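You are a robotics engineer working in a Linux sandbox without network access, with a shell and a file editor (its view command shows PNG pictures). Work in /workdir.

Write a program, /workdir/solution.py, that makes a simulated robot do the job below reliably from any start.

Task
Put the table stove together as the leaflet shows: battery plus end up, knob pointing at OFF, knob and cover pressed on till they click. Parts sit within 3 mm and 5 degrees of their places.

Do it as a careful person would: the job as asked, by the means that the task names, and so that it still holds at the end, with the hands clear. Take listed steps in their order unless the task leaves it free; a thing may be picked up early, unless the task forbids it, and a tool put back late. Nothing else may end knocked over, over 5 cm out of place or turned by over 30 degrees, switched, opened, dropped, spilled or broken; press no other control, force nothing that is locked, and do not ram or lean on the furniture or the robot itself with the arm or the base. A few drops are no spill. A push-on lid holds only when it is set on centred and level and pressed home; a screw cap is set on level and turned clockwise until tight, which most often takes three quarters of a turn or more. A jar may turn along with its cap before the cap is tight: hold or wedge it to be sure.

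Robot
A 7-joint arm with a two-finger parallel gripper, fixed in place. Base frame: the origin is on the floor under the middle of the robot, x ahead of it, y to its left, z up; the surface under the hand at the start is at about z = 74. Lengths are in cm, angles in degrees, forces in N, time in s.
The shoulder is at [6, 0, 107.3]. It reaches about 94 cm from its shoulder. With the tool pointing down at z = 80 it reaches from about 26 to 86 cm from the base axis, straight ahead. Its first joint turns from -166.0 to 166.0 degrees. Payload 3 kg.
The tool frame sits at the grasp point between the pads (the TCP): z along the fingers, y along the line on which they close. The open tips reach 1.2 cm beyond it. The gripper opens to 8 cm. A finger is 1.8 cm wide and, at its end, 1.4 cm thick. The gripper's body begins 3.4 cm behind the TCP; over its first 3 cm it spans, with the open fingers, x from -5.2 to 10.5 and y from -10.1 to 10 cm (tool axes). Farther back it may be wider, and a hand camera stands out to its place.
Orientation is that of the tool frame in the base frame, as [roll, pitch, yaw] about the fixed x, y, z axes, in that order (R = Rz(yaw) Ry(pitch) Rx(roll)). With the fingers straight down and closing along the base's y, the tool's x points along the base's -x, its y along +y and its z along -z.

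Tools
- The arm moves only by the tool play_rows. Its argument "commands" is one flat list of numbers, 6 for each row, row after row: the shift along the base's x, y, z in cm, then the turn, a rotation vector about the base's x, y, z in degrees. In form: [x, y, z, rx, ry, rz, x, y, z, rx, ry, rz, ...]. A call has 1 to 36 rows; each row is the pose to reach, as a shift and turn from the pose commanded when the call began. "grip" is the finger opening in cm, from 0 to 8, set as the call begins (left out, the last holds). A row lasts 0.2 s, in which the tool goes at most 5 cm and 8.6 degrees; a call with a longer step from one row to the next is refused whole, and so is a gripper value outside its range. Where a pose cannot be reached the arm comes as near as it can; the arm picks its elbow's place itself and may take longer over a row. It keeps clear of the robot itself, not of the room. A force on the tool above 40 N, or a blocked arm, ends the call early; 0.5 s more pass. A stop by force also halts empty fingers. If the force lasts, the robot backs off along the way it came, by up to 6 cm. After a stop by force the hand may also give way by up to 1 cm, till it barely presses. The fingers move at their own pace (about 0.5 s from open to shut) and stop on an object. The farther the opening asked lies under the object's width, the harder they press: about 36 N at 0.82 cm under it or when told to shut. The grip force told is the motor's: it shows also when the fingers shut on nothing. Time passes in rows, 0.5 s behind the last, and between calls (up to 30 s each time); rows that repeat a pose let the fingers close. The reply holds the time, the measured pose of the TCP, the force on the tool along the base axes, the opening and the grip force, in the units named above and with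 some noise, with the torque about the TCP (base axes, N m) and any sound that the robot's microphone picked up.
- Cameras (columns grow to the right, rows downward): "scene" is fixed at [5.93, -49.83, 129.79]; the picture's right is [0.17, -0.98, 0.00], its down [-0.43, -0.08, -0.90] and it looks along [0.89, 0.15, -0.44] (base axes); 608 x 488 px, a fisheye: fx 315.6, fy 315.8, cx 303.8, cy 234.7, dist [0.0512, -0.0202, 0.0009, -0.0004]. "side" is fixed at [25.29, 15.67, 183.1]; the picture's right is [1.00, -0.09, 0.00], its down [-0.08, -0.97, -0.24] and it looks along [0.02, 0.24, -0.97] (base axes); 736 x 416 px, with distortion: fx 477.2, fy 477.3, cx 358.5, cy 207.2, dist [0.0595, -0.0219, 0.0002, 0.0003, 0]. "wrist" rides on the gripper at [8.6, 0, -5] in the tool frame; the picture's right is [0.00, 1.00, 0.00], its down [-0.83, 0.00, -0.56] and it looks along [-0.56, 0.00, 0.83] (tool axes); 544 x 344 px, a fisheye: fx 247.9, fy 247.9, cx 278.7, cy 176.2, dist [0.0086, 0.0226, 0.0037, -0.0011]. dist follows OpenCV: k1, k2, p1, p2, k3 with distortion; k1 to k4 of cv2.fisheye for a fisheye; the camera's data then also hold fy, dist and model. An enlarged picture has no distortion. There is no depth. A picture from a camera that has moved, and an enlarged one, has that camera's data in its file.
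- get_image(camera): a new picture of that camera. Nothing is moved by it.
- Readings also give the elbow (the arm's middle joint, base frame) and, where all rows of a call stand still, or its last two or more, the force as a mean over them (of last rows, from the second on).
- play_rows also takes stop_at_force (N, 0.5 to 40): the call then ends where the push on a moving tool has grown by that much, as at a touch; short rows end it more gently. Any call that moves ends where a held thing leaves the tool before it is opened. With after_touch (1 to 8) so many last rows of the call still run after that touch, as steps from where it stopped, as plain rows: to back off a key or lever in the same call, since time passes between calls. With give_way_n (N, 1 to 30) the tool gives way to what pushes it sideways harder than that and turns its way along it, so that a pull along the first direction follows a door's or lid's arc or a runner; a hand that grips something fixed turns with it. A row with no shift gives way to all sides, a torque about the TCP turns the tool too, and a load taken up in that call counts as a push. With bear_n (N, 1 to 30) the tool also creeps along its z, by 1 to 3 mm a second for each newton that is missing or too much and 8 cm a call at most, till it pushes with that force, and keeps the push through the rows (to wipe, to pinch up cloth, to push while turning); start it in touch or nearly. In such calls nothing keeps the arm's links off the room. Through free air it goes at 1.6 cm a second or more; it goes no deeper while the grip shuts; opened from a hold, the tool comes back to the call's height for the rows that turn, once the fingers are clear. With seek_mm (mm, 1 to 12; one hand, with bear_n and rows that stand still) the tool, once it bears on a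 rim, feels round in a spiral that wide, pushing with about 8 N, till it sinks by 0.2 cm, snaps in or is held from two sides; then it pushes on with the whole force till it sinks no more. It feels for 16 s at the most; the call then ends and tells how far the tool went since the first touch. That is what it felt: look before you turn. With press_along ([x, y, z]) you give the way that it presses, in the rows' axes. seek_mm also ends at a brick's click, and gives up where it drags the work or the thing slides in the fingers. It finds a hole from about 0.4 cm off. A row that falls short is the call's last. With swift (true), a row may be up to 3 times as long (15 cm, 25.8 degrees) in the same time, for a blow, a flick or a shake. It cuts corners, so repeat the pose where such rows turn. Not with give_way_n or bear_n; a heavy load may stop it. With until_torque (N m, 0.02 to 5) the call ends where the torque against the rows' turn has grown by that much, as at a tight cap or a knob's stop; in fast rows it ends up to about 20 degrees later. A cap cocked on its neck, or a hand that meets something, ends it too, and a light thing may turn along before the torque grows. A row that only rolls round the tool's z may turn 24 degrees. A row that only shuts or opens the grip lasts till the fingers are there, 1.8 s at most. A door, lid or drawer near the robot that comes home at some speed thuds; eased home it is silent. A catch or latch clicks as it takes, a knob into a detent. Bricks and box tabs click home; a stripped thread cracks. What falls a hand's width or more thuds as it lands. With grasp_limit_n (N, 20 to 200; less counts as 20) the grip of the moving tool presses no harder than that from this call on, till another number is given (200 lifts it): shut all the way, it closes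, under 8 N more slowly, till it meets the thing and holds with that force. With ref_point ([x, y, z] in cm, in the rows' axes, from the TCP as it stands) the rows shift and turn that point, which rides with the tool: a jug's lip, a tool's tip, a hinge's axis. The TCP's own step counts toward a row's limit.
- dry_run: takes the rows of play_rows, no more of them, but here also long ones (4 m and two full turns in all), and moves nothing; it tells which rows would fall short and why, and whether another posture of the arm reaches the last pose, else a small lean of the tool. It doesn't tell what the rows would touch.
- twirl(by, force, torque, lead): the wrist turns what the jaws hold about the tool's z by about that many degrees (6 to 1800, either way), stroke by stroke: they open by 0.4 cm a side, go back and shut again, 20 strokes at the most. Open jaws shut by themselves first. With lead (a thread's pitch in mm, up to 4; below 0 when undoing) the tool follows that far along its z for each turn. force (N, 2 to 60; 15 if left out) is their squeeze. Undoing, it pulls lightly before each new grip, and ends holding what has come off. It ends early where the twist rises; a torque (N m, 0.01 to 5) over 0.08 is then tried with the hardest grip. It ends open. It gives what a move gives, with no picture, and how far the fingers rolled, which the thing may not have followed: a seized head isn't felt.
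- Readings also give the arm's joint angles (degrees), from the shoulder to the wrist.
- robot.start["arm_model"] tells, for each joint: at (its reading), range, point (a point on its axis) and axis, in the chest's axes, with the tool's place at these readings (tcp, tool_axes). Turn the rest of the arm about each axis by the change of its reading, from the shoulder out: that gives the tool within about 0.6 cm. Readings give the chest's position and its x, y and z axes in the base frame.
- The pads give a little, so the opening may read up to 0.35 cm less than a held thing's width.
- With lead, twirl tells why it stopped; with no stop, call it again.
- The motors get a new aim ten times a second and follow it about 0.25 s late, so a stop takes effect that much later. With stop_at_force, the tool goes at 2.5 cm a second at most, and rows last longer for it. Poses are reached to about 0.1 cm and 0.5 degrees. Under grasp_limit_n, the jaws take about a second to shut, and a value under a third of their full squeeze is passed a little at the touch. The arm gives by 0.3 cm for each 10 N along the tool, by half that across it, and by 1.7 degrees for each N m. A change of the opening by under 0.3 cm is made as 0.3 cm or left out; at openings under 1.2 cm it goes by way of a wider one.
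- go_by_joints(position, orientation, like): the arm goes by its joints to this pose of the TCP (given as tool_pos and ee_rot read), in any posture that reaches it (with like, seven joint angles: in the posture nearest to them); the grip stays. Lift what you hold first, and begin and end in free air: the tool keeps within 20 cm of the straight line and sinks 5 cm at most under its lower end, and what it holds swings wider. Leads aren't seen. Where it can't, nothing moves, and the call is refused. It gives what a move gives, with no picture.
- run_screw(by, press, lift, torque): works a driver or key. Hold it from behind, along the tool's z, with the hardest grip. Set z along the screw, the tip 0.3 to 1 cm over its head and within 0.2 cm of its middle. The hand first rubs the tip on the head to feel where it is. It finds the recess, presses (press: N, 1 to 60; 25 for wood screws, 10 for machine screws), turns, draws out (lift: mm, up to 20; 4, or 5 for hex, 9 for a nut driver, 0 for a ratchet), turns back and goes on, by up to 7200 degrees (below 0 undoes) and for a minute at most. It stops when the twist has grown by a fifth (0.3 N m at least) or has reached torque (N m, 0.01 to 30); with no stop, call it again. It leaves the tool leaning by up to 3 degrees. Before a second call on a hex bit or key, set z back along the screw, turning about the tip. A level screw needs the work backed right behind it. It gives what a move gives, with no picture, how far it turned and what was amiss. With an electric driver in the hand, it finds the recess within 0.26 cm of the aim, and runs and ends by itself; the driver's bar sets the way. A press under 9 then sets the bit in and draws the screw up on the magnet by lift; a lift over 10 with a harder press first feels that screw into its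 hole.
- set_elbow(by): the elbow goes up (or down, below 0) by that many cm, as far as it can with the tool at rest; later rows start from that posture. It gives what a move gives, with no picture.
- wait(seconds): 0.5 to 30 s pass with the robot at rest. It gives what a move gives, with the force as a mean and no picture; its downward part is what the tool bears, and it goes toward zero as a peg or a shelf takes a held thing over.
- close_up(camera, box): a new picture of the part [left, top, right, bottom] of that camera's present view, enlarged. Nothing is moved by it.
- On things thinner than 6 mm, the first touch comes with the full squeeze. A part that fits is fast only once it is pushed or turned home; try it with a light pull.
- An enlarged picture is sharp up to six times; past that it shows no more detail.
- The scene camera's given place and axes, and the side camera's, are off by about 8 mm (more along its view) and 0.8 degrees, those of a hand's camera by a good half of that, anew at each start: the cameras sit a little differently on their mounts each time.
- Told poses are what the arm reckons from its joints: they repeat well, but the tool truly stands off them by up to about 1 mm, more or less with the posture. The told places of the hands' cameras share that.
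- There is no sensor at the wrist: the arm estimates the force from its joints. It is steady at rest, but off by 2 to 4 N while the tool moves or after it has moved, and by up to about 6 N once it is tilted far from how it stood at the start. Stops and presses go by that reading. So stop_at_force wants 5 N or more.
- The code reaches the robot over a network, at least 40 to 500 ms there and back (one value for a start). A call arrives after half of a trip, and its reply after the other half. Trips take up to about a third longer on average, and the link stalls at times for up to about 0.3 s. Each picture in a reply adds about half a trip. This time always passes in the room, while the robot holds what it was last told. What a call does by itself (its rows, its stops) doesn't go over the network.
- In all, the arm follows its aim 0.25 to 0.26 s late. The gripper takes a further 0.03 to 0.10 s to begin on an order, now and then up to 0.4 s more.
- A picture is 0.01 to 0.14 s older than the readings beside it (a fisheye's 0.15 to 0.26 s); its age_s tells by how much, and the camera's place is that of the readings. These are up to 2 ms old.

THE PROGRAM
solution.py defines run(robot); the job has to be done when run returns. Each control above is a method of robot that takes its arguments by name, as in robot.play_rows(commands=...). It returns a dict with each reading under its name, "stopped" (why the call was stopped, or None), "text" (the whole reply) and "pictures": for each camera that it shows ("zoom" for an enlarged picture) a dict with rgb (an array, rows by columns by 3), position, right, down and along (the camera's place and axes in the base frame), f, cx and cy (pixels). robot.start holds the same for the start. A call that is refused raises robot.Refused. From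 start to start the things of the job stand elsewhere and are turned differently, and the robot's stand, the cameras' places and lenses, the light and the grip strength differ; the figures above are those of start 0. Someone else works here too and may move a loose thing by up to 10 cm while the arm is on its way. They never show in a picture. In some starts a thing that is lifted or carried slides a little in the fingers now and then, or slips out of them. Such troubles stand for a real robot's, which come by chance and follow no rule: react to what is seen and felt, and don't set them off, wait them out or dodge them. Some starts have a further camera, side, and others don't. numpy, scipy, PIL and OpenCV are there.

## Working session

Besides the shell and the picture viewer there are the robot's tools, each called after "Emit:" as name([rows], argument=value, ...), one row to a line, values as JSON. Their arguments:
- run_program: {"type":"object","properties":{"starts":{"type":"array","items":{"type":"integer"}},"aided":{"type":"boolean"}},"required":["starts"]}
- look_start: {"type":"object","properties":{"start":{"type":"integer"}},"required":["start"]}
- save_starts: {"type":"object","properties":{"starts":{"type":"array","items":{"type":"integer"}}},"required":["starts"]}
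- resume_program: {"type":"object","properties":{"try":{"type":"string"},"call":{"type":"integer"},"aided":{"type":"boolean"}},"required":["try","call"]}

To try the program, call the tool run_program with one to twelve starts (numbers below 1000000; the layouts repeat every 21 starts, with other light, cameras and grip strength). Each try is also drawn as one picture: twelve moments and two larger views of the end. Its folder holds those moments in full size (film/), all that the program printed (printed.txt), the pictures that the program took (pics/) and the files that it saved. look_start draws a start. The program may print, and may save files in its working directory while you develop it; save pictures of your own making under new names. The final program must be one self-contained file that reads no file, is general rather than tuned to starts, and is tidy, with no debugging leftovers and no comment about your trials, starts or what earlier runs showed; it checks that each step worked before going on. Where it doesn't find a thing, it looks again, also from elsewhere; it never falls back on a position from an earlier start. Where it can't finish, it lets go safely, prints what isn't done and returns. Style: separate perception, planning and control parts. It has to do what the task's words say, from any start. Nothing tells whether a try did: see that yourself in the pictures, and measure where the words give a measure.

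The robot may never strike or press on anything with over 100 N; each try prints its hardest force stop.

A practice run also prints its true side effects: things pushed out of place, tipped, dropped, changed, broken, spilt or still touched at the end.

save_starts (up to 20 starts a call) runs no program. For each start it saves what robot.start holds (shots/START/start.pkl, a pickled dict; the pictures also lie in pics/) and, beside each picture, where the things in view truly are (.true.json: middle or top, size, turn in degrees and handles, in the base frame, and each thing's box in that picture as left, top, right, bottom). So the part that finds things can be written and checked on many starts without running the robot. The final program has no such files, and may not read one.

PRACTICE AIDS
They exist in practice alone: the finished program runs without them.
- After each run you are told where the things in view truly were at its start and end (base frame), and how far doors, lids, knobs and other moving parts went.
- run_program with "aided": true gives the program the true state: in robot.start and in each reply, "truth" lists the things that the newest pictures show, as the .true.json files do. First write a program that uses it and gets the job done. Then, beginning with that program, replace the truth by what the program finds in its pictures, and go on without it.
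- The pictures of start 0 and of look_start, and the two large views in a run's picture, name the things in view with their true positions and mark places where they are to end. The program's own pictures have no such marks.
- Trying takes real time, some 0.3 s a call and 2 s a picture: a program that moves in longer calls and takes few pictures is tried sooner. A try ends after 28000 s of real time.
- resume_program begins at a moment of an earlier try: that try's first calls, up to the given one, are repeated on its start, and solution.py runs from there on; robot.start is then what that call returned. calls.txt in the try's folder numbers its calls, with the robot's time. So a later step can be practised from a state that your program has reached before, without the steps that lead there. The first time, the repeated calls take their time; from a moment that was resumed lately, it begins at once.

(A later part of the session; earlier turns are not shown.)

```bash
cd /workdir; ls; ls dev dev/src; wc -l dev/src/*.py; cat dev/build.sh; cat dev/src/00*.py dev/src/10*.py
```

```text
dev
pics
runs
shots
solution.py
start0
tmp
dev:
__pycache__
all.sh
build.sh
data.py
dims.py
ed.py
fit_parts.py
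fit_parts2.py
fit_stove.py
fitlib.py
mont.py
src
t.py
t_cal.py
t_col.py
t_hand.py
t_hunt.py
t_leaf.py
t_pad.py
t_plan.py
t_tab.py
truth.py
util.py
x_collect.py
x_debug.py
x_exp.py
xlib.py

dev/src:
00_head.py
10_geometry.py
20_models.py
30_vision.py
40_search.py
45_camera.py
50_kinematics.py
55_steps.py
60_planner.py
70_arm.py
80_scout.py
90_job.py
   17 dev/src/00_head.py
  269 dev/src/10_geometry.py
  137 dev/src/20_models.py
  175 dev/src/30_vision.py
  365 dev/src/40_search.py
   94 dev/src/45_camera.py
   73 dev/src/50_kinematics.py
  115 dev/src/55_steps.py
  222 dev/src/60_planner.py
   77 dev/src/70_arm.py
   84 dev/src/80_scout.py
   89 dev/src/90_job.py
 1717 total
#!/bin/bash
# usage: build.sh [extra files]; concatenates the sources
cd /workdir; cat dev/src/*.py "$@" > solution.py; python -c "import ast;ast.parse(open('solution.py').read())" && wc -l solution.py
"""Puts the table stove together as its leaflet shows.

Lengths are in cm, angles in degrees and forces in N. The parts of the program are: geometry
and the shapes of the things, perception (the hand camera alone), planning, control, and the job.
"""

from dataclasses import dataclass, field
from functools import cached_property, lru_cache

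import cv2
import numpy as np
from numpy.linalg import norm
from scipy.optimize import least_squares
from scipy.spatial import KDTree
from scipy.spatial.transform import Rotation


# ======================================================================================
# Geometry: frames (4 x 4 matrices) and solids
# ======================================================================================

X, Y, Z = np.eye(3)


def frame(place=(0, 0, 0), turn=(0, 0, 0)):
    """A frame from its origin and a rotation vector in degrees."""
    pose = np.eye(4)
    pose[:3, :3] = cv2.Rodrigues(np.radians(np.asarray(turn, float)))[0]
    pose[:3, 3] = place
    return pose


def inverse(pose):
    back = np.eye(4)
    back[:3, :3] = pose[:3, :3].T
    back[:3, 3] = -pose[:3, :3].T @ pose[:3, 3]
    return back


def apply(pose, points):
    return np.asarray(points, float) @ pose[:3, :3].T + pose[:3, 3]


def shifted(pose, shift):
    return frame(shift) @ pose


def turn_between(start, end):
    """The rotation vector in degrees, about the base axes, from one frame to another."""
    return Rotation.from_matrix(end[:3, :3] @ start[:3, :3].T).as_rotvec(degrees=True)


def blend(start, end, share):
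    pose = frame(turn=turn_between(start, end) * share) @ start
    pose[:3, 3] = start[:3, 3] + (end[:3, 3] - start[:3, 3]) * share
    return pose


def is_near(pose, other, distance, angle):
    return norm(pose[:3, 3] - other[:3, 3]) < distance and norm(turn_between(pose, other)) < angle


def raised(pose, height):
    return shifted(pose, Z * height)


def unit(vectors):
    return vectors / (norm(vectors, axis=-1, keepdims=True) + 1e-12)


def wrap(angle):
    return (angle + 180.0) % 360.0 - 180.0


def bearing(vector):
    return np.degrees(np.arctan2(vector[1], vector[0]))


def heading_vector(angle):
    return np.array([np.cos(np.radians(angle)), np.sin(np.radians(angle)), 0.0])


def lean_of(pose):
    """The angle between a frame's z axis and the vertical."""
    return np.degrees(np.arccos(np.clip(pose[2, 2], -1, 1)))


def spaced(start, end, step):
    """Points spread evenly over a segment, leaving out its ends."""
    count = max(1, int(round(norm(end - start) / step)))
    return start + (np.arange(count)[:, None] + 0.5) / count * (end - start)


def lattice(*axes):
    return np.stack(np.meshgrid(*axes, indexing="ij"), -1).reshape(-1, len(axes))


def span(reach, step):
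    """Values from -reach to reach that include zero."""
    count = int(np.ceil(reach / step - 1e-9))
    return np.arange(-count, count + 1) * step


def thinned(rows, count):
    return rows[np.linspace(0, len(rows) - 1, count).astype(int)]


def circle(radius, height, step):
    angles = np.linspace(0, 2 * np.pi, max(6, int(2 * np.pi * radius / step)), endpoint=False)
    radial = np.stack([np.cos(angles), np.sin(angles), 0 * angles], 1)
    return radial * radius + Z * height, radial


class Lathe:
    """A solid of revolution, given by its counter-clockwise (radius, height) outline."""

    def __init__(self, outline, at=(0, 0, 0)):
        self.corners = np.array(outline, float)
        self.at = np.array(at, float)
        self.sides = np.roll(self.corners, -1, 0) - self.corners
        self.normals = unit(self.sides[:, ::-1] * (1, -1))

    def edges(self, eye, step):
        """Points and tangents on the creases and on the silhouette, as seen from eye."""
        eye = eye - self.at
        points, tangents = [], []
        for i, (radius, height) in enumerate(self.corners):
            before, after = self.normals[i - 1], self.normals[i]
            if radius == 0:
                continue
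            ring, radial = circle(radius, height, step)
            if before @ after > 0.88:
                sight = np.stack([((eye - ring) * radial).sum(1), eye[2] - ring[:, 2]], 1)
                rim = (sight @ before) * (sight @ after) < 0
                ring, radial = ring[rim], radial[rim]
            points.append(ring)
            tangents.append(radial[:, [1, 0, 2]] * (-1, 1, 0))
            needed = after @ (radius, height - eye[2])
            offered = after[0] * norm(eye[:2])
            if abs(needed) < abs(offered):
                for sign in (-1, 1):
                    out = heading_vector(bearing(eye) + sign * np.degrees(np.arccos(needed / offered)))
                    start = out * radius + Z * height
                    along = out * self.sides[i, 0] + Z * self.sides[i, 1]
                    points.append(spaced(start, start + along, step))
                    tangents.append(np.tile(unit(along), (len(points[-1]), 1)))
        return np.vstack(points) + self.at, np.vstack(tangents)

    def hides(self, points, eye):
        """Which of the points this solid hides from eye."""
        start, ray = points - self.at, unit(eye - points)
        (x, y, z), (dx, dy, dz) = start.T[:, :, None], ray.T[:, :, None]
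        across, up = self.normals.T
        rest = (self.normals * self.corners).sum(1) - up * z
        a = across ** 2 * (dx * dx + dy * dy) - (up * dz) ** 2 + 1e-12
        b = across ** 2 * (x * dx + y * dy) + rest * up * dz
        square = b * b - a * (across ** 2 * (x * x + y * y) - rest ** 2)
        hidden = np.zeros(len(points), bool)
        for sign in (-1, 1):
            way = (sign * np.sqrt(np.maximum(square, 0)) - b) / a
            dr = np.hypot(x + way * dx, y + way * dy) - self.corners[:, 0]
            dh = z + way * dz - self.corners[:, 1]
            share = (dr * self.sides[:, 0] + dh * self.sides[:, 1]) / (self.sides ** 2).sum(1)
            on_face = (abs(dr * across + dh * up) < 1e-4) & (share >= 0) & (share <= 1)
            hidden |= (on_face & (way > 0.02)).any(1)
        return hidden

    def skin(self, step):
        rings = [self.corners] + [spaced(c, c + s, step) for c, s in zip(self.corners, self.sides)
                                  if norm(s) > step]
        return np.vstack([circle(r, h, step)[0] for r, h in np.vstack(rings) if r > 0]) + self.at


class Wires:
    """Straight lines, each given by its two ends."""

    def __init__(self, ends):
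        self.ends = np.array(ends, float)

    def edges(self, eye, step):
        points = [spaced(a, b, step) for a, b in self.ends]
        return np.vstack(points), np.repeat(unit(self.ends[:, 1] - self.ends[:, 0]), [len(p) for p in points], 0)

    def hides(self, points, eye):
        return np.zeros(len(points), bool)

    def skin(self, step):
        return self.edges(None, step)[0]


class Prism(Wires):
    """An (x, z) outline, star-shaped about its first corner, extruded over a range of y."""

    def __init__(self, outline, depth, pose=np.eye(4)):
        count = len(outline)
        self.corners = apply(pose, [(x, y, z) for y in depth for x, z in outline])
        lines, faces = [], []
        for i in range(count):
            j = (i + 1) % count
            lines += [(i, j), (i + count, j + count), (i, i + count)]
            faces += [(i, j, j + count), (i, j + count, i + count)]
            if 0 < i < count - 1:
                faces += [(0, i, j), (count, i + count, j + count)]
        super().__init__(self.corners[np.array(lines)])
        self.faces = self.corners[np.array(faces)]

    def hides(self, points, eye):
        faces = self.faces - eye
        shares = (points - eye) @ np.linalg.inv(faces[abs(np.linalg.det(faces)) > 1e-9])
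        behind = (shares.sum(2) - 1) * norm(points - eye, axis=1) > 0.02
        return (behind & (shares.min(2) >= 0)).any(0)

    def skin(self, step):
        points = [self.corners, self.edges(None, step)[0]]
        for a, b, c in self.faces:
            for start in spaced(a, b, step):
                points.append(spaced(start, start + (c - b) * norm(start - a) / norm(b - a), step))
        return np.vstack(points)


def block(x, y, z, pose=np.eye(4)):
    return Prism([(x[0], z[0]), (x[1], z[0]), (x[1], z[1]), (x[0], z[1])], y, pose)


class Shape:
    """Some solids in a common frame; those listed as plain hide things but show no edges."""

    def __init__(self, name, colour, solids, plain=()):
        self.name, self.colour = name, colour
        self.solids, self.plain = list(solids), list(plain)

    def hides(self, points, eye):
        hidden = np.zeros(len(points), bool)
        for solid in self.solids + self.plain:
            hidden[~hidden] = solid.hides(points[~hidden], eye)
        return hidden

    def edges(self, eye, step):
        """Points and tangents of the edges that can be seen from eye."""
        points, tangents = (np.vstack(part) for part in zip(*(solid.edges(eye, step) for solid in self.solids)))
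        seen = ~self.hides(points, eye)
        return points[seen], tangents[seen]

    @lru_cache(maxsize=None)
    def sketch(self, eye):
        """A few edge points, their tangents and a few points of the face, for a quick search."""
        eye, face = np.array(eye), self.skin(self.reach / 5)
        points, tangents = self.edges(eye, self.reach / 20)
        return thinned(points, 90), thinned(tangents, 90), thinned(face[~self.hides(face, eye)], 23)

    @lru_cache(maxsize=None)
    def skin(self, step):
        return np.vstack([solid.skin(step) for solid in self.solids + self.plain])

    @cached_property
    def middle(self):
        return (self.skin(2.0).min(0) + self.skin(2.0).max(0)) / 2

    @cached_property
    def reach(self):
        """The radius of a ball about the middle that holds the shape."""
        return norm(self.skin(2.0) - self.middle, axis=1).max()


@dataclass(eq=False)
class Thing:
    """A shape at a pose."""

    shape: Shape
    pose: np.ndarray

    @property
    def middle(self):
        return apply(self.pose, self.shape.middle)

    def skin(self, step):
        return apply(self.pose, self.shape.skin(step))

    def hides(self, points, eye):
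        hidden = norm(np.cross(unit(points - eye), self.middle - eye), axis=1) < 1.1 * self.shape.reach
        if hidden.any():
            back = inverse(self.pose)
            hidden[hidden] = self.shape.hides(apply(back, points[hidden]), apply(back, eye))
        return hidden
```

```bash
cd /workdir; cat dev/src/20*.py
```

```text
# ======================================================================================
# The shapes of the things and of the hand
# ======================================================================================

TABLE = 74.0
PLATE = 5.0
BOARD = 1.0
SPARK_SOCKET, PROBE_SOCKET = (-1.763, 3.315, 0), (1.763, 3.315, 0)
WELL, STEM = (14.72, 5.81, 0), (14.72, -5.81, 0)
SLOTS = [frame(turn=Z * angle) @ frame(X * 9.62, Z * 180) for angle in (45, 135, 225, 315)]
HOLDERS = [frame((-4.815, y, BOARD)) for y in (-7.5, -2.5, 2.5, 7.5)]


def socket(outer, mouth, bore, floor, top, at=(0, 0, 0)):
    return Lathe([(bore, floor), (outer, floor), (outer, top), (mouth, top), (bore, top - mouth + bore)], at)


def slot(height, pose):
    return block((-1.66, 1.66), (-0.7, 0.7), (0, height), pose)


def turned(*outline):
    return [Lathe(outline)]


def leaflet_shape():
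    sheet = frame((0, -9.7, 0.4), X * 59)
    columns, rows = np.linspace(-20.1, 20.1, 5), np.linspace(0.8, 27.1, 4)
    lines = [((x, rows[0], 0), (x, rows[-1], 0)) for x in (-21, *columns, 21)]
    lines += [((-20.1, y, 0), (20.1, y, 0)) for y in (0, *rows)]
    easel = Prism([(-9.65, 0), (9.65, 0), (6.1, 26.5), (-9.65, 0.4)], (-21, 21), frame(turn=Z * 90))
    return Shape("leaflet", "white", [Wires(apply(sheet, lines))], [easel])


# The stove's frame lies on its plate under the burner, x towards the knob, y the way of OFF.
BURNER_BASE = Shape("burner base", "black", [
    Lathe([(0, 0), (4.6, 0), (4.6, 0.15), (4.4, 0.4), (0, 0.4)]),
    socket(1.7, 1.33, 1.14, 0.4, 2.0),
])
STOVE = Shape("stove", "grey", [
    block((-11.5, 18.5), (-11, 11), (-4.2, 0)),
    *BURNER_BASE.solids,
    socket(0.68, 0.475, 0.345, 0.4, 1.8, SPARK_SOCKET),
    socket(0.68, 0.475, 0.345, 0.4, 1.8, PROBE_SOCKET),
    Lathe([(1.72, 0), (2.1, 0), (2.1, 1.28), (2.026, 1.405), (1.856, 1.405), (1.72, 1.21)], WELL),
    Lathe([(0, 0), (0.9, 0), (0.9, 0.19), (0.3, 0.19), (0.3, 1.14), (0.2, 1.295), (0, 1.295)], STEM),
    *(slot(1.58, pose) for pose in SLOTS),
], [block((7.1, 8.5), (11, 13.6), (-3, -1))])
STAND = Shape("parts stand", "wood", [
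    block((-7.5, 7.5), (-10, 10), (0, BOARD)),
    socket(0.876, 0.5, 0.36, BOARD, 2.26, (5.23, -6, 0)),
    socket(0.876, 0.5, 0.36, BOARD, 2.26, (5.23, 0, 0)),
    socket(1.1, 0.74, 0.6, BOARD, 1.85, (5.23, 6, 0)),
    *(slot(1.4, pose) for pose in HOLDERS),
])
LEAFLET = leaflet_shape()

IGNITER = Shape("igniter", "white", turned(
    (0, 0), (0.2, 0), (0.3, 0.105), (0.3, 1.41), (0.6, 1.41), (0.6, 3.35), (0.575, 3.44), (0.4, 3.7),
    (0.12, 3.7), (0.12, 4.5), (0, 4.5)))
PROBE = Shape("flame probe", "copper", turned(
    (0, 0), (0.2, 0), (0.3, 0.105), (0.3, 1.41), (0.6, 1.41), (0.6, 3.35), (0.575, 3.44), (0.4, 3.7),
    (0.3, 3.7), (0.3, 4.38), (0.1, 4.8), (0, 4.8)))
HEAD = Shape("burner head", "grey", turned(
    (0, 0), (0.94, 0), (1.075, 0.125), (1.075, 1.6), (1.8, 1.6), (2.7, 2.095), (2.7, 3.4), (1.4, 3.4),
    (1.4, 4.45), (1.25, 4.6), (0.72, 4.6), (0.596, 4.477), (0.596, 3.4), (0, 3.4)))
PAN = Shape("drip pan", "blue", turned(
    (4.73, 0), (7.0, 0), (7.445, 0.6), (7.445, 2), (7.14, 2), (7.14, 0.6), (7.04, 0.3), (4.69, 0.3)))
RING = Shape("flame ring", "brass", turned((1.46, 0.15), (1.6, 0), (2.9, 0), (2.9, 1.0), (2.6, 1.3), (1.46, 1.3)))
CAP = Shape("centre cap", "brass", turned(
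    (0, 0), (0.45, 0), (0.525, 0.08), (0.525, 1.19), (1.2, 1.19), (1.2, 2.07), (0.6, 2.3), (0, 2.35)))
FIN = Shape("support fin", "black", [Prism(
    [(1.2, 5.6), (5.4, 6.5), (5.4, 7.4), (-0.6, 7.4), (-1.2, 6.8), (-1.2, 0), (1.2, 0)], (-0.25, 0.25))])
BATTERY = Shape("battery", "red", turned(
    (0, 0), (1.55, 0), (1.65, 0.1), (1.65, 5.9), (1.55, 6.0), (0.45, 6.0), (0.45, 6.15), (0, 6.15)))
COVER = Shape("battery cover", "black", turned(
    (2.15, 0.15), (2.29, 0), (2.5, 0), (2.5, 2.7), (2.3, 2.9), (0, 2.9), (0, 2.55), (2.15, 2.55)))
KNOB = Shape("knob", "black", [
    Lathe([(0, 0), (2, 0), (2, 1.2), (0, 1.2)]),
    block((-1.88, 1.88), (-0.47, 0.47), (1.2, 2.78)),
    block((0.4, 1.71), (-0.167, 0.167), (2.78, 2.84)),
])

# By how much each part may be tipped about its x axis when it rests on something flat.
LEANS = {
    IGNITER: (0, 90), PROBE: (0, 90), HEAD: (0, 50.5, 90, 140, 180), PAN: (0,), RING: (0, 90, 180),
    CAP: (0, 59, 90, 159, 180), FIN: (90, -90), BATTERY: (0, 90, 180), COVER: (0, 90, 180),
    KNOB: (0, 90, 135, -135, 180),
}


def is_round(shape):
    return all(isinstance(solid, Lathe) for solid in shape.solids)


def resting(shape, lean):
    """The pose of a tipped shape that lies on the plane z = 0 with its middle over the origin."""
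    pose = frame(turn=X * lean) @ frame(-shape.middle)
    return raised(pose, -apply(pose, shape.skin(0.2))[:, 2].min())


@lru_cache(maxsize=64)
def hand_boxes(opening):
    """Boxes round the hand as (x, y, z) ranges in the tool's frame, the two fingertips first."""
    half = opening / 2
    fingers = [((-0.9, 0.9), (half, half + 1.45), (-0.7, 1.2)), ((-1.1, 1.1), (half + 0.3, half + 2.65), (-3.4, -0.7))]
    return np.array([(x, sorted(np.multiply(y, side)), z) for x, y, z in fingers for side in (1, -1)] + [
        ((-2.1, 2.1), (-10.2, 10.2), (-5.0, -3.4)),
        ((-3.2, 3.2), (-11.5, 11.5), (-15, -5.0)),
        ((-5.3, 0), (-1.7, 1.7), (-9, -4.9)),
        ((7.2, 10.8), (-2.2, 2.2), (-9, -4.6)),
        ((0, 8), (-2.2, 2.2), (-11, -7)),
        ((-5, 5), (-5, 5), (-22, -10.5)),
    ])


@lru_cache(maxsize=64)
def hand_corners(opening):
    return np.array([lattice(*box) for box in hand_boxes(opening)])


@lru_cache(maxsize=64)
def hand_shape(opening):
    """What the hand hides; the outline of a held part still shows between the pads."""
    return Shape("hand", "grey", [block(*box) for box in hand_boxes(opening + 0.15)[:5]])


def pad_shape(opening):
    """The sharp edges of the finger pads."""
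    near, far, upper, lower = 0.88, -0.88, -0.56, 0.985
    lines = np.array([
        ((near, 0, upper), (near, 0.95, upper)), ((near, 0.05, lower), (near, 0.97, lower)),
        ((near, 0.97, upper), (near, 1.0, lower)), ((far, 0.1, upper), (far, 0.85, upper)),
        ((near, 0.87, upper), (far, 0.87, upper))]) + Y * opening / 2
    return Shape("pads", "black", [Wires(lines), Wires(lines * (1, -1, 1))])
```

```bash
cd /workdir; cat dev/src/30*.py
```

```text
# ======================================================================================
# Perception, part 1: pictures and the fitting of shapes to their edges
# ======================================================================================


def sample(image, pixels):
    """Bilinear look-up at an array of pixel positions."""
    flat = pixels.reshape(-1, 2).astype(np.float32)
    padded = np.pad(flat, ((0, -len(flat) % 1024), (0, 0))).reshape(-1, 1024, 2)
    if not len(flat):
        return np.zeros(pixels.shape[:-1] + image.shape[2:], image.dtype)
    values = cv2.remap(image, padded, None, cv2.INTER_LINEAR)
    return values.reshape(-1, *image.shape[2:])[:len(flat)].reshape(pixels.shape[:-1] + image.shape[2:])


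class View:
    """A distortion-free picture with the state of the hand that took it."""

    def __init__(self, picture, tool, opening, mount):
        self.bytes = np.asarray(picture["rgb"], np.uint8)[..., :3]
        self.focal = float(picture["f"])
        self.centre = np.float32([picture["cx"], picture["cy"]]) - 0.5
        self.size = np.array(self.bytes.shape[1::-1])
        self.tool, self.opening = tool, opening
        self.tints = None
        self.set_mount(mount)

    def set_mount(self, mount):
        self.pose = self.tool @ mount
        self.eye = self.pose[:3, 3]
        self.from_base = inverse(self.pose)

    def flatten(self, points):
        """Pixels of points given in the camera's frame."""
        return points[..., :2] / np.maximum(points[..., 2:], 1e-3) * self.focal + self.centre

    def pixels(self, points):
        return self.flatten(apply(self.from_base, points))

    def within(self, pixels, margin=4):
        return ((pixels >= margin) & (pixels <= self.size - 1 - margin)).all(-1)

    def on_level(self, pixels, height):
        """Where the rays through pixels meet a level plane."""
        flat = (np.asarray(pixels, float) - self.centre) / self.focal
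        rays = flat @ self.pose[:3, :2].T + self.pose[:3, 2]
        return self.eye + rays * (height - self.eye[2]) / np.minimum(rays[..., 2:], -1e-3)

    @cached_property
    def rgb(self):
        return cv2.GaussianBlur(self.bytes.astype(np.float32), (0, 0), 0.8)

    @cached_property
    def slopes(self):
        """The colour gradients in linear light, and for each pixel the gradient that counts as faint."""
        light = cv2.GaussianBlur((self.bytes / np.float32(255) + 0.05) ** 2.4, (0, 0), 0.8)
        across = cv2.Sobel(light, cv2.CV_32F, 1, 0, scale=255 / 8)
        down = cv2.Sobel(light, cv2.CV_32F, 0, 1, scale=255 / 8)
        gain = 2.4 * light.mean(2) ** (1.4 / 2.4)
        grain = np.median((norm(across, axis=2) / gain)[::4, ::4])
        return across, down, np.float32(gain * (0.25 + 1.2 * grain + 0.006 * self.rgb.mean(2)))

    @cached_property
    def directions(self):
        """For each pixel the doubled angle of its edge, as a vector that fades with the edge."""
        across, down, faint = self.slopes
        xx, yy, xy = (across * across).sum(2), (down * down).sum(2), (across * down).sum(2)
        return np.dstack([xx - yy, 2 * xy]) / (xx + yy + (2 * faint) ** 2)[..., None]

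    @cached_property
    def hand(self):
        return Thing(hand_shape(round(self.opening, 2)), self.tool)

    def sees(self, points, screens):
        """Which points lie in the picture and are hidden by none of the things in screens."""
        seen = self.within(self.pixels(points))
        for screen in screens:
            seen[seen] = ~screen.hides(points[seen], self.eye)
        return seen

    def scale(self, point):
        """Pixels for each cm at a point."""
        return self.focal / max(apply(self.from_base, point)[2], 1.0)

    def normals(self, points, tangents):
        """The unit normals, in the picture, of edges through these points."""
        return unit(self.pixels(points + 0.01 * tangents) - self.pixels(points))[:, ::-1] * (1, -1)


def doubled(normals):
    """Vectors with twice the angle, as in View.directions."""
    across, down = normals[..., 0], normals[..., 1]
    return np.stack([across * across - down * down, 2 * across * down], -1)


class Sighting:
    """The edges of a thing that one view should show, and their matches in the picture."""

    def __init__(self, view, thing, screens):
        step = min(5 / view.scale(thing.middle), thing.shape.reach / 12)
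        points, tangents = thing.shape.edges(apply(inverse(thing.pose), view.eye), step)
        seen = view.sees(apply(thing.pose, points), screens)
        self.view, self.points, self.tangents = view, points[seen], tangents[seen]
        self.share = seen.sum() / max(len(seen), 1)

    def outline(self, pose):
        """Pixels and unit normals of the edge points."""
        points = apply(pose, self.points)
        return self.view.pixels(points), self.view.normals(points, self.tangents @ pose[:3, :3].T)

    def likeness(self, pose):
        """How well the picture's edge directions agree at each edge point (-1 to 1)."""
        pixels, normals = self.outline(pose)
        return (sample(self.view.directions, pixels) * doubled(normals)).sum(1)

    def match(self, pose, reach):
        """Looks for up to three edges of the picture within reach pixels of each edge point."""
        pixels, self.normals = self.outline(pose)
        steps = np.arange(-reach - 1, reach + 2)
        nx, ny = self.normals.T[:, :, None, None]
        line = pixels[:, None] + self.normals[:, None] * steps[:, None]
        beside = self.normals[:, None, ::-1] * (1.5, -1.5)
        band = np.stack([line - beside, line, line + beside])
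        across, down, faint = (sample(image, band).mean(0) for image in self.view.slopes)
        size = norm(across * nx + down * ny, axis=2)
        square = size > 2 * norm(across * ny - down * nx, axis=2)
        strength = (size / np.maximum(faint, 1e-3) * square * self.view.within(line))[:, 1:-1]
        before, here, after = size[:, :-2], size[:, 1:-1], size[:, 2:]
        strength = strength * (here >= before) * (here > after) * (strength > 1)
        offsets = steps[1:-1] + 0.5 * (after - before) / np.maximum(2 * here - before - after, 1e-6)
        best = np.argsort(-strength, axis=1)[:, :3]
        strength = np.take_along_axis(strength, best, 1)
        self.trust = strength / (strength + 2) * np.minimum(1, 5 * strength / (strength[:, :1] + 1e-6)) ** 2
        offsets = np.take_along_axis(offsets, best, 1) * (strength > 0)
        self.targets = (pixels * self.normals).sum(1, keepdims=True) + offsets

    def places(self, pose):
        """Where the edge points lie along their normals."""
        return (self.view.flatten(apply(self.view.from_base @ pose, self.points)) * self.normals).sum(1)

    def pulls(self, pose, slack):
        """For each edge point the way to its likely match, in pixels, and a weight."""
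        gaps = self.targets - self.places(pose)[:, None]
        odds = self.trust * np.exp(-0.5 * (gaps / slack) ** 2)
        total = odds.sum(1)
        return (odds * gaps).sum(1) / (total + 1e-9), total / (total + 0.25)

    def agrees(self, pose, slack=1.2):
        """Which edge points have an edge of the picture right beside them."""
        return ((abs(self.targets - self.places(pose)[:, None]) < slack) & (self.trust > 0.1)).any(1)


def adjust(sightings, poses_of, spread, reaches=(8, 3)):
    """Finds the small numbers, each known to about its spread, that lay the shapes on their edges.

    poses_of(numbers) gives the pose of each sighting's shape. Returns the numbers.
    """
    spread = np.asarray(spread, float)
    numbers = np.zeros(len(spread))
    for reach in reaches:
        poses = poses_of(numbers)
        for sighting, pose in zip(sightings, poses):
            sighting.match(pose, reach)
        trials = [poses] + [poses_of(numbers + change) for change in np.diag(spread) * 1e-3]
        places = np.array([np.concatenate([s.places(p) for s, p in zip(sightings, t)]) for t in trials])
        effect = (places[1:] - places[0]) * 1e3
        for slack in np.geomspace(reach / 2, reach / 5, 6):
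            pulls = [s.pulls(p, slack) for s, p in zip(sightings, poses_of(numbers))]
            gaps, weights = (np.concatenate(part) for part in zip(*pulls))
            weighted = effect * weights / (4 * slack) ** 2
            step = np.linalg.solve(weighted @ effect.T + np.eye(len(spread)), weighted @ gaps - numbers / spread)
            numbers = numbers + step * spread
    return numbers
```

```bash
cd /workdir; cat dev/src/40*.py dev/src/45*.py
```

```text
# ======================================================================================
# Perception, part 2: finding the table and the things on it
# ======================================================================================

# Ranges of hue, saturation and value, with the table top taken as white, and how much of a
# thing of that colour is sure to show it.
COLOURS = {
    "blue": ((200, 245), (0.3, 1), (0, 9), 0.5),
    "brass": ((37, 55), (0.45, 1), (0, 9), 0.5),
    "wood": ((27, 40), (0.33, 0.7), (0, 9), 0.6),
    "copper": ((12, 28), (0.25, 1), (0, 9), 0.25),
    "red": ((0, 15), (0.2, 1), (0, 9), 0.2),
    "black": ((0, 360), (0, 0.25), (0, 0.52), 0.6),
    "grey": ((0, 360), (0, 0.15), (0.2, 0.9), 0.6),
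    "white": ((0, 360), (0, 0.25), (0.5, 9), 0.6),
}
ON_A_SURFACE = (0.5, 0.5, 0.02, 0.05, 0.05, 4)


class Table:
    """The table top; x of its frame leads from the robot to the wall behind it."""

    def __init__(self, pose, half):
        self.pose, self.half = pose, np.array(half)

    def inset(self, points):
        """How far points lie inside the edges, seen from above."""
        return (self.half - abs(apply(inverse(self.pose), points)[..., :2])).min(-1)

    def places(self, step, margin=0.0):
        return apply(self.pose, lattice(*(span(half - margin, step) for half in self.half), [0]))


def find_table(views, centre):
    """Finds the four straight edges at which the light top ends, in the plane of the top."""
    step, steps = 0.5, span(125, 0.5)
    ground = lattice(steps, steps, [0])
    rise, count = np.zeros((len(ground), 2)), np.full(len(ground), 0.5)
    for view in views:
        pixels = view.pixels(ground + (*centre[:2], TABLE))
        light = np.log(sample(view.rgb, pixels).mean(1) + 5).reshape(len(steps), -1)
        slope, seen = np.stack(np.gradient(light), -1).reshape(-1, 2), view.within(pixels, 8)
        rise[seen] += (slope / (norm(slope, axis=1, keepdims=True) + 0.03))[seen]
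        count += seen
    ground, rise, offsets = ground[count > 1, :2], (rise / count[:, None])[count > 1], span(180, step)

    def sides(angle, least, most):
        way, width = heading_vector(angle)[:2], offsets - offsets[:, None]
        profile = np.bincount(np.rint((ground @ way - offsets[0]) / step).astype(int), rise @ way, len(offsets))
        profile = np.convolve(profile, (1, 2, 1), "same")
        gain = (profile[:, None] - profile) * (width > least) * (width < most)
        return gain.max(), offsets[list(np.unravel_index(gain.argmax(), gain.shape))]

    ahead = bearing(sum(view.pose[:3, 2] for view in views))
    angle = max(ahead + span(50, 0.5), key=lambda trial: sides(trial, 50, 90)[0])
    ends = np.array([sides(angle, 50, 90)[1], sides(angle + 90, 100, 180)[1]])
    pose = frame((*centre[:2], TABLE), Z * angle) @ frame((*ends.mean(1), 0))
    return Table(pose, np.ptp(ends, axis=1) / 2)


def lies_over(base, points):
    corners, inner = base.shape.solids[0].corners, apply(inverse(base.pose), points)
    return ((inner > corners.min(0)) & (inner < corners.max(0)))[..., :2].all(-1)


class Relief:
    """The height of the tallest of some things within a margin of each place."""

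    def __init__(self, things, margin):
        heights = np.full((400, 400), TABLE, np.float32)
        for thing in things:
            skin = thing.skin(0.6)
            np.maximum.at(heights, self.cells(skin), skin[:, 2])
        self.heights = cv2.dilate(heights, cv2.getStructuringElement(cv2.MORPH_ELLIPSE, (2 * margin + 1,) * 2))

    @staticmethod
    def cells(points):
        return tuple(np.clip(np.rint(points[:, :2]).astype(int) + 200, 0, 399).T)

    def at(self, points):
        return self.heights[self.cells(points)]


class World:
    """What is known of the room: the things, which of them have to be found anew, and which is held."""

    def __init__(self):
        self.table = None
        self.things = []
        self.doubtful = []
        self.held = None

    def get(self, shape):
        return next((thing for thing in self.things if thing.shape is shape), None)

    def without(self, *things):
        return [thing for thing in self.things if thing not in things]

    def riders(self, base):
        """The parts that stand on or in the stove or the stand."""
        parts = [thing for thing in self.things if thing.shape in LEANS and thing is not self.held]
        return [part for part in parts if base.shape in (STAND, STOVE) and lies_over(base, part.pose[:3, 3])]

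    def move(self, thing, pose):
        """Notes a new pose for a thing, and for the parts that ride on it."""
        change = pose @ inverse(thing.pose)
        for other in [*self.riders(thing), thing]:
            other.pose = change @ other.pose

    def doubt(self, thing):
        if thing not in self.doubtful:
            self.doubtful.append(thing)

    def supported(self, places):
        """The places, lifted onto the stand's board or the stove's plate where these lie."""
        places = np.array(places, float)
        places[:, 2] = TABLE
        for thing in self.things:
            if thing.shape in (STAND, STOVE):
                places[lies_over(thing, places), 2] = TABLE + (BOARD if thing.shape is STAND else PLATE)
        return places

    def vacant(self, places):
        """Those of the places, on what lies there, where no known thing stands."""
        places = self.supported(places)
        for thing in self.things:
            if thing.shape is not FIN:
                places = places[~thing.hides(places + Z * 0.7, thing.middle + (0.1, 0.1, 500))]
        taken = KDTree(np.vstack([thing.skin(0.6) for thing in self.things]))
        return places[taken.query(places + Z, distance_upper_bound=1.0)[0] > 0.6]


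def tinted(view, colour, world):
    """A mask of the pixels that have one of the COLOURS."""
    if view.tints is None:
        ground = view.on_level(lattice(*(np.linspace(0, size, 24) for size in view.size)), TABLE)
        ground = ground[world.table.inset(ground) > 0] if world.table else ground[:0]
        bare = ground[view.sees(ground, [view.hand, *world.things])]
        if len(bare) > 10:
            white = np.percentile(sample(view.rgb, view.pixels(bare)), 60, axis=0)
        else:
            white = np.percentile(view.rgb[::8, ::8], 85, axis=(0, 1))
        view.tints = cv2.cvtColor(view.rgb / np.float32(white + 1), cv2.COLOR_RGB2HSV)
    low, high = np.array(COLOURS[colour][:3], float).T
    return cv2.inRange(view.tints, low, high).astype(np.float32) / 255


def sightings_of(views, thing, screens):
    near = [view for view in views
            if view.within(view.pixels(thing.middle), -thing.shape.reach * view.scale(thing.middle))]
    sightings = [Sighting(view, thing, [view.hand, *screens]) for view in near]
    return [sighting for sighting in sightings if len(sighting.points) > 12]


def fit(views, thing, screens, spread=ON_A_SURFACE, reaches=(8, 3, 2), axes=None):
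    """Moves the thing onto its edges in the views; spread says how free it is along and about axes.

    Returns how like the pictures it then is, from about 0 (not at all) to 1.
    """
    axes = frame(thing.pose[:3, 3]) if axes is None else axes
    rest = inverse(axes) @ thing.pose
    sightings = sightings_of(views, thing, screens)
    if not sightings:
        return 0.0

    def poses_of(numbers):
        return [axes @ frame(numbers[:3], numbers[3:]) @ rest] * len(sightings)

    thing.pose = poses_of(adjust(sightings, poses_of, spread, reaches))[0]
    likeness = np.concatenate([sighting.likeness(thing.pose) for sighting in sightings]).mean()
    return likeness * min(1.0, 1.8 * max(sighting.share for sighting in sightings))


def best_pose(sighting, poses, step):
    """Of many poses, about step apart, the one at which the edges are most like the picture's."""
    view = sighting.view
    points, tangents = thinned(sighting.points, 150), thinned(sighting.tangents, 150)
    directions = cv2.GaussianBlur(view.directions, (0, 0), 0.4 * step * view.scale(poses[0, :3, 3]))
    in_camera = np.float32(view.from_base @ poses).transpose(0, 2, 1)
    here, there = (view.flatten(np.float32(ends) @ in_camera[:, :3, :3] + in_camera[:, 3:, :3])
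                   for ends in (points, points + 0.05 * tangents))
    return poses[(sample(directions, here) * doubled(unit(there - here))).sum((1, 2)).argmin()]


def track(views, thing, screens, reach, axes=None):
    """Like fit, for a thing that may be off by as much as reach along and about the axes."""
    axes = frame(thing.pose[:3, 3]) if axes is None else axes
    sightings = sightings_of(views, thing, screens)
    if not sightings:
        return 0.0
    per_cm = np.repeat([1, np.degrees(1 / thing.shape.reach)], 3)
    step = next(step for step in np.geomspace(0.06, 3, 60) if np.prod(2 * (reach // (per_cm * step)) + 1) < 8000)
    moves = lattice(*(np.arange(-count, count + 1) for count in reach // (per_cm * step))) * per_cm * step
    poses = axes @ np.array([frame(move[:3], move[3:]) for move in moves]) @ inverse(axes) @ thing.pose
    scale, expected = sightings[0].view.scale(thing.middle), thing.pose
    results = []
    for start, first_reach in ((expected, 0.1), (best_pose(sightings[0], poses, step), step)):
        thing.pose = start
        reaches = (int(first_reach * scale) + 3, 4, 2)
        results.append((fit(views, thing, screens, np.multiply(reach, 0.3), reaches, axes), thing.pose))
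    likeness, thing.pose = results[int(results[1][0] > results[0][0] + 0.02)]
    return likeness


def colour_share(views, thing, world):
    """The largest share of the thing's surface that one of the views shows in its colour."""
    skin, shares = thing.skin(round(thing.shape.reach / 8, 2)), [0.0]
    for view in views:
        seen = skin[view.sees(skin, [thing, view.hand, *world.without(thing)])]
        if len(seen) > 0.1 * len(skin):
            shares.append(sample(tinted(view, thing.shape.colour, world), view.pixels(seen)).mean())
    return max(shares)


def sweep(view, shape, rests, places, step, mask):
    """Slides the shape's outline over the places; yields the best (likeness, pose) of each patch."""
    blur = 0.45 * step * view.scale(places.mean(0))
    directions = cv2.GaussianBlur(view.directions, (0, 0), blur) * np.float32(np.hypot(1, blur / 1.8))
    patches = np.floor(places[:, :2] / (24 * step)) @ (1, 1000)
    for patch in np.unique(patches):
        some, best = places[patches == patch], (0.0, None)
        centre, in_camera = some.mean(0), apply(view.from_base, some).astype(np.float32)[:, None]

        def look_up(image, points, which=slice(None)):
            return sample(image, view.flatten(in_camera[which] + np.float32(points @ view.pose[:3, :3])))

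        for rest in rests:
            eye = apply(inverse(rest), view.eye - centre)
            grain = 2.0 ** np.round(np.log2(norm(eye) / 8))
            points, tangents, face = shape.sketch(tuple(np.round(eye / grain) * grain + 0.01))
            tint = np.minimum(look_up(mask, apply(rest, face)).mean(1) / COLOURS[shape.colour][3], 1)
            likely = tint > 0.4
            if likely.any():
                points = apply(rest, points)
                wanted = doubled(view.normals(centre + points, tangents @ rest[:3, :3].T)).ravel() / len(points)
                likeness = look_up(directions, points, likely).reshape(likely.sum(), -1) @ wanted * tint[likely]
                if likeness.max() > best[0]:
                    best = likeness.max(), shifted(rest, some[likely][likeness.argmax()])
        if best[0] > 0.1:
            yield best


def spun(shape, rest, step, middle=0.0, reach=180.0):
    """The resting pose turned about the vertical in steps that move its outline by about step."""
    return [frame(turn=Z * (middle + turn)) @ rest for turn in span(reach, np.degrees(step / shape.reach))]


def fresh_tint(view, colour, world):
    """A mask of a colour that is fainter where known things account for it."""
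    known = np.zeros(view.bytes.shape[:2], np.uint8)
    for thing in world.things:
        if thing.shape.colour == colour and thing.shape in LEANS:
            skin = thing.skin(0.3)
            for pixel in view.pixels(skin[view.sees(skin, [])]):
                cv2.circle(known, np.rint(pixel).astype(int).tolist(), int(0.2 * view.scale(thing.middle)) + 1, 1, -1)
    return tinted(view, colour, world) * np.float32(1 - 0.7 * known)


def propose(view, shape, rests, places, step, world):
    """Yields (likeness, pose) for the most promising of the resting poses at the places."""
    middles = places + Z * apply(rests[0], shape.middle)[2]
    pixels, mask = view.pixels(middles), fresh_tint(view, shape.colour, world)
    likely = view.within(pixels)
    if likely.any():
        size = (int(2 * shape.reach * view.scale(middles[likely].mean(0))) + 1,) * 2
        signs = cv2.blur(np.dstack([mask, norm(view.directions, axis=2) > 0.4]), size)
        likely[likely] = sample(signs, pixels[likely]).min(1) > 0.015
        likely[likely] = view.sees(middles[likely], [t for t in world.things if t.shape in (LEAFLET, STOVE)])
    if likely.any():
        yield from sweep(view, shape, rests, places[likely], step, mask)


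def credit(views, thing, world, likeness):
    """A thing's likeness, less what it lacks in colour; nothing if a known thing is in its place."""
    skin = thing.skin(0.45) if thing.shape in LEANS else None
    for other in world.without(thing) if thing.shape in LEANS else ():
        if other.shape in LEANS and norm(other.middle - thing.middle) < 1.5:
            if np.median(KDTree(other.skin(0.3)).query(skin)[0]) < 0.25:
                return 0.0
    return likeness * min(1.0, colour_share(views, thing, world) / COLOURS[thing.shape.colour][3])


def best_first(entries):
    return sorted(entries, key=lambda entry: -entry[0])


def hunt(views, shape, rests, places, step, world, tries=12):
    """Looks for a shape that rests at one of the places. Returns (credit, thing), best first."""
    tried, found = [], []
    for _, pose in best_first(entry for view in views for entry in propose(view, shape, rests, places, step, world)):
        if len(tried) < tries and not any(abs(pose - other).max() < 1.5 * step for other in tried):
            tried.append(pose)
            thing, first = Thing(shape, pose), int(step * max(12, min(v.scale(pose[:3, 3]) for v in views))) + 2
            likeness = fit(views, thing, world.things, (step, step) + ON_A_SURFACE[2:], (first, 3, 2))
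            found.append((credit(views, thing, world, likeness), thing))
    return best_first(found)


def settle(views, shape, pose, world):
    """Fits a part freely to views from several sides. Returns (credit, thing)."""
    thing = Thing(shape, pose)
    for reach in (0.5, 0.2):
        first = int(reach * min(view.scale(thing.middle) for view in views)) + 2
        likeness = fit(views, thing, world.things, [reach] * 3 + [20 * reach] * 3, (first, first // 2 + 1, 2),
                       frame(thing.middle))
    sunk = TABLE - thing.skin(0.45)[:, 2].min()
    thing.pose = raised(thing.pose, max(sunk, 0))
    return credit(views, thing, world, likeness) * (sunk < 0.4), thing


def attitudes(shape, count=120):
    """Groups of poses, centred on the origin, that together point a shape in every direction."""
    leans = np.degrees(np.arccos(np.linspace(1, -1, count)))
    tips = [frame(turn=heading_vector(137.5 * i) * lean) @ frame(-shape.middle) for i, lean in enumerate(leans)]
    spins = [0] if is_round(shape) else range(0, 360, 12)
    return [[frame(turn=Z * spin) @ tip for tip in tips[first:first + 12] for spin in spins]
            for first in range(0, count, 12)]


def hunt_leaning(views, shape, places, world):
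    """Like hunt, for a part that may lie at any angle and on other things."""
    step, found = shape.reach / 11, []
    places = places[np.unique(np.floor(places[:, :2] / step), axis=0, return_index=True)[1]]
    places = world.supported(places) + Z * (1 + shape.reach / 4)
    proposals = [(*entry, view) for view in views for rests in attitudes(shape)
                 for entry in propose(view, shape, rests, places, step, world)]
    for _, pose, view in best_first(proposals)[:20]:
        thing = Thing(shape, pose)
        ray = unit(thing.middle - view.eye)
        other = min(views, key=lambda other: unit(thing.middle - other.eye) @ ray)
        sighting = Sighting(other, thing, [])
        if len(sighting.points):
            pose = best_pose(sighting, np.array([shifted(pose, ray * way) for way in span(6, step / 2)]), step)
        found.append(settle(views, shape, pose, world))
    return found


def plus_end_checked(views, battery, world):
    """The battery's pose, reversed if the red of its jacket reaches the end taken for plus."""
    def redness(height):
        points = apply(battery.pose, circle(1.66, height, 0.2)[0])
        return np.concatenate([[0.0]] + [
            sample(tinted(view, "red", world), view.pixels(points[view.sees(points, [battery, *world.things])]))
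            for view in views]).mean()

    return battery.pose @ frame(Z * 6.0, X * 180) if redness(5.2) > redness(0.8) + 0.1 else battery.pose


def find_part(views, shape, places, guesses, world):
    """Looks for a part that may have fallen, near the guessed poses or at one of the places."""
    step, flat = 0.25, []
    for lean in LEANS[shape]:
        rest = resting(shape, lean)
        rests = [rest] if is_round(shape) and lean % 180 == 0 else spun(shape, rest, 1.5 * step)
        flat += hunt(views, shape, rests, world.supported(places), step, world, 5)
    flat = best_first(flat)
    free = [settle(views, shape, pose, world) for pose in [*guesses, *(thing.pose for _, thing in flat[:3])]]
    if max([entry[0] for entry in flat + free], default=0) < 0.62 and len(views) < 5:
        free += hunt_leaning(views, shape, places, world)
    found = best_first(flat + [(0.9 * worth, thing) for worth, thing in free])
    for _, thing in found[:3] if shape is BATTERY else ():
        thing.pose = plus_end_checked(views, thing, world)
    return found


# ======================================================================================
# Perception, part 3: the hand camera
# ======================================================================================


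def told_mount(picture, tool):
    camera = frame(picture["position"])
    axes = np.array([picture[name] for name in ("right", "down", "along")]).T
    camera[:3, :3] = Rotation.from_matrix(axes).as_matrix()
    return inverse(tool) @ camera


def overlaid(views):
    """The mean of views of the same box: the hand stays sharp in it while the room fades."""
    first = views[0]
    picture = dict(zip(("cx", "cy"), first.centre + 0.5), f=first.focal, rgb=np.mean([v.bytes for v in views], 0))
    return View(picture, first.tool, first.opening, inverse(first.tool) @ first.pose)


def mount_from_pads(view):
    """The camera's place on the hand, changed so that each finger pad shows where it is."""
    mount, points, pixels = inverse(view.tool) @ view.pose, [], []
    poses = np.array([shifted(view.tool, view.pose[:3, :2] @ shift) for shift in lattice(*[span(1.8, 0.05)] * 2)])
    for pad in pad_shape(view.opening).solids:
        sighting = Sighting(view, Thing(Shape("pad", "black", [pad]), view.tool), [])
        points.append(sighting.points.mean(0))
        pixels.append(view.pixels(apply(best_pose(sighting, poses, 0.1), points[-1])))

    def misses(numbers):
        shown = view.flatten(apply(inverse(mount @ frame(numbers[:3], numbers[3:])), points))
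        return np.concatenate([(shown - pixels).ravel(), numbers])

    numbers = least_squares(misses, np.zeros(6)).x
    return mount @ frame(numbers[:3], numbers[3:])


def calibrate(pad_view, views, stove, reaches):
    """Fits the camera's place on the hand to the finger pads and to the stove seen from many sides."""
    mount, pose = inverse(pad_view.tool) @ pad_view.pose, stove.pose
    sightings = sightings_of(views, stove, [])
    _, stops = np.unique([sighting.view.tool[:3, 3] for sighting in sightings], axis=0, return_inverse=True)
    pads = Sighting(pad_view, Thing(pad_shape(pad_view.opening), pad_view.tool), [])

    def solution(numbers):
        return frame(numbers[:3], numbers[3:6]) @ mount, pose @ frame(numbers[6:9], Z * numbers[9])

    def poses_of(numbers):
        new_mount, new_pose = solution(numbers)
        play = [frame(error[:3], error[3:]) for error in numbers[10:].reshape(-1, 6)]
        poses = [sighting.view.pose @ inverse(sighting.view.tool @ play[stop] @ new_mount) @ new_pose
                 for sighting, stop in zip(sightings, stops)]
        return poses + [pad_view.pose @ inverse(new_mount)]

    spread = [0.03] * 3 + [0.8] * 3 + [0.5, 0.5, 0.1, 1] + [0.04] * 6 * (stops.max() + 1)
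    mount, stove.pose = solution(adjust(sightings + [pads], poses_of, spread, reaches))
    for view in [pad_view, *views]:
        view.set_mount(mount)
    return mount


class Camera:
    """Takes enlarged pictures with the hand camera."""

    def __init__(self, robot, arm):
        picture = robot.start["pictures"]["wrist"]
        self.robot, self.arm = robot, arm
        self.focal, self.centre = picture["f"], np.array([picture["cx"], picture["cy"]])
        self.size = np.array(np.shape(picture["rgb"])[1::-1])
        self.mount = told_mount(picture, arm.tool)

    def box(self, across, down, half):
        """The part of the fisheye's picture round a direction; all three are angles."""
        half = min(np.radians(half) * self.focal, self.size.min() / 2)
        middle = np.clip(self.centre + np.radians([across, down]) * self.focal, half, self.size - half)
        return np.round([*(middle - half), *(middle + half)]).tolist()

    def box_round(self, points, margin):
        inner = apply(inverse(self.arm.tool @ self.mount), np.atleast_2d(points))
        angles = unit(inner[:, :2]) * np.degrees(np.arccos(unit(inner)[:, 2:]))
        room = np.degrees(np.arctan(margin / norm(inner, axis=1).mean()))
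        low, high = np.clip([angles.min(0) - room, angles.max(0) + room], -40, 40)
        return self.box(*(low + high) / 2, np.clip((high - low).max() / 2, 6, 37))

    def take(self, *boxes):
        """Views of the boxes; they are taken again if the arm has crept meanwhile."""
        for _ in range(4):
            tool = self.arm.tool
            pictures = [self.robot.close_up(camera="wrist", box=box)["pictures"]["zoom"] for box in boxes]
            self.arm.wait()
            if is_near(tool, self.arm.tool, 0.03, 0.08):
                break
        return [View(picture, self.arm.tool, self.arm.opening, self.mount) for picture in pictures]
```

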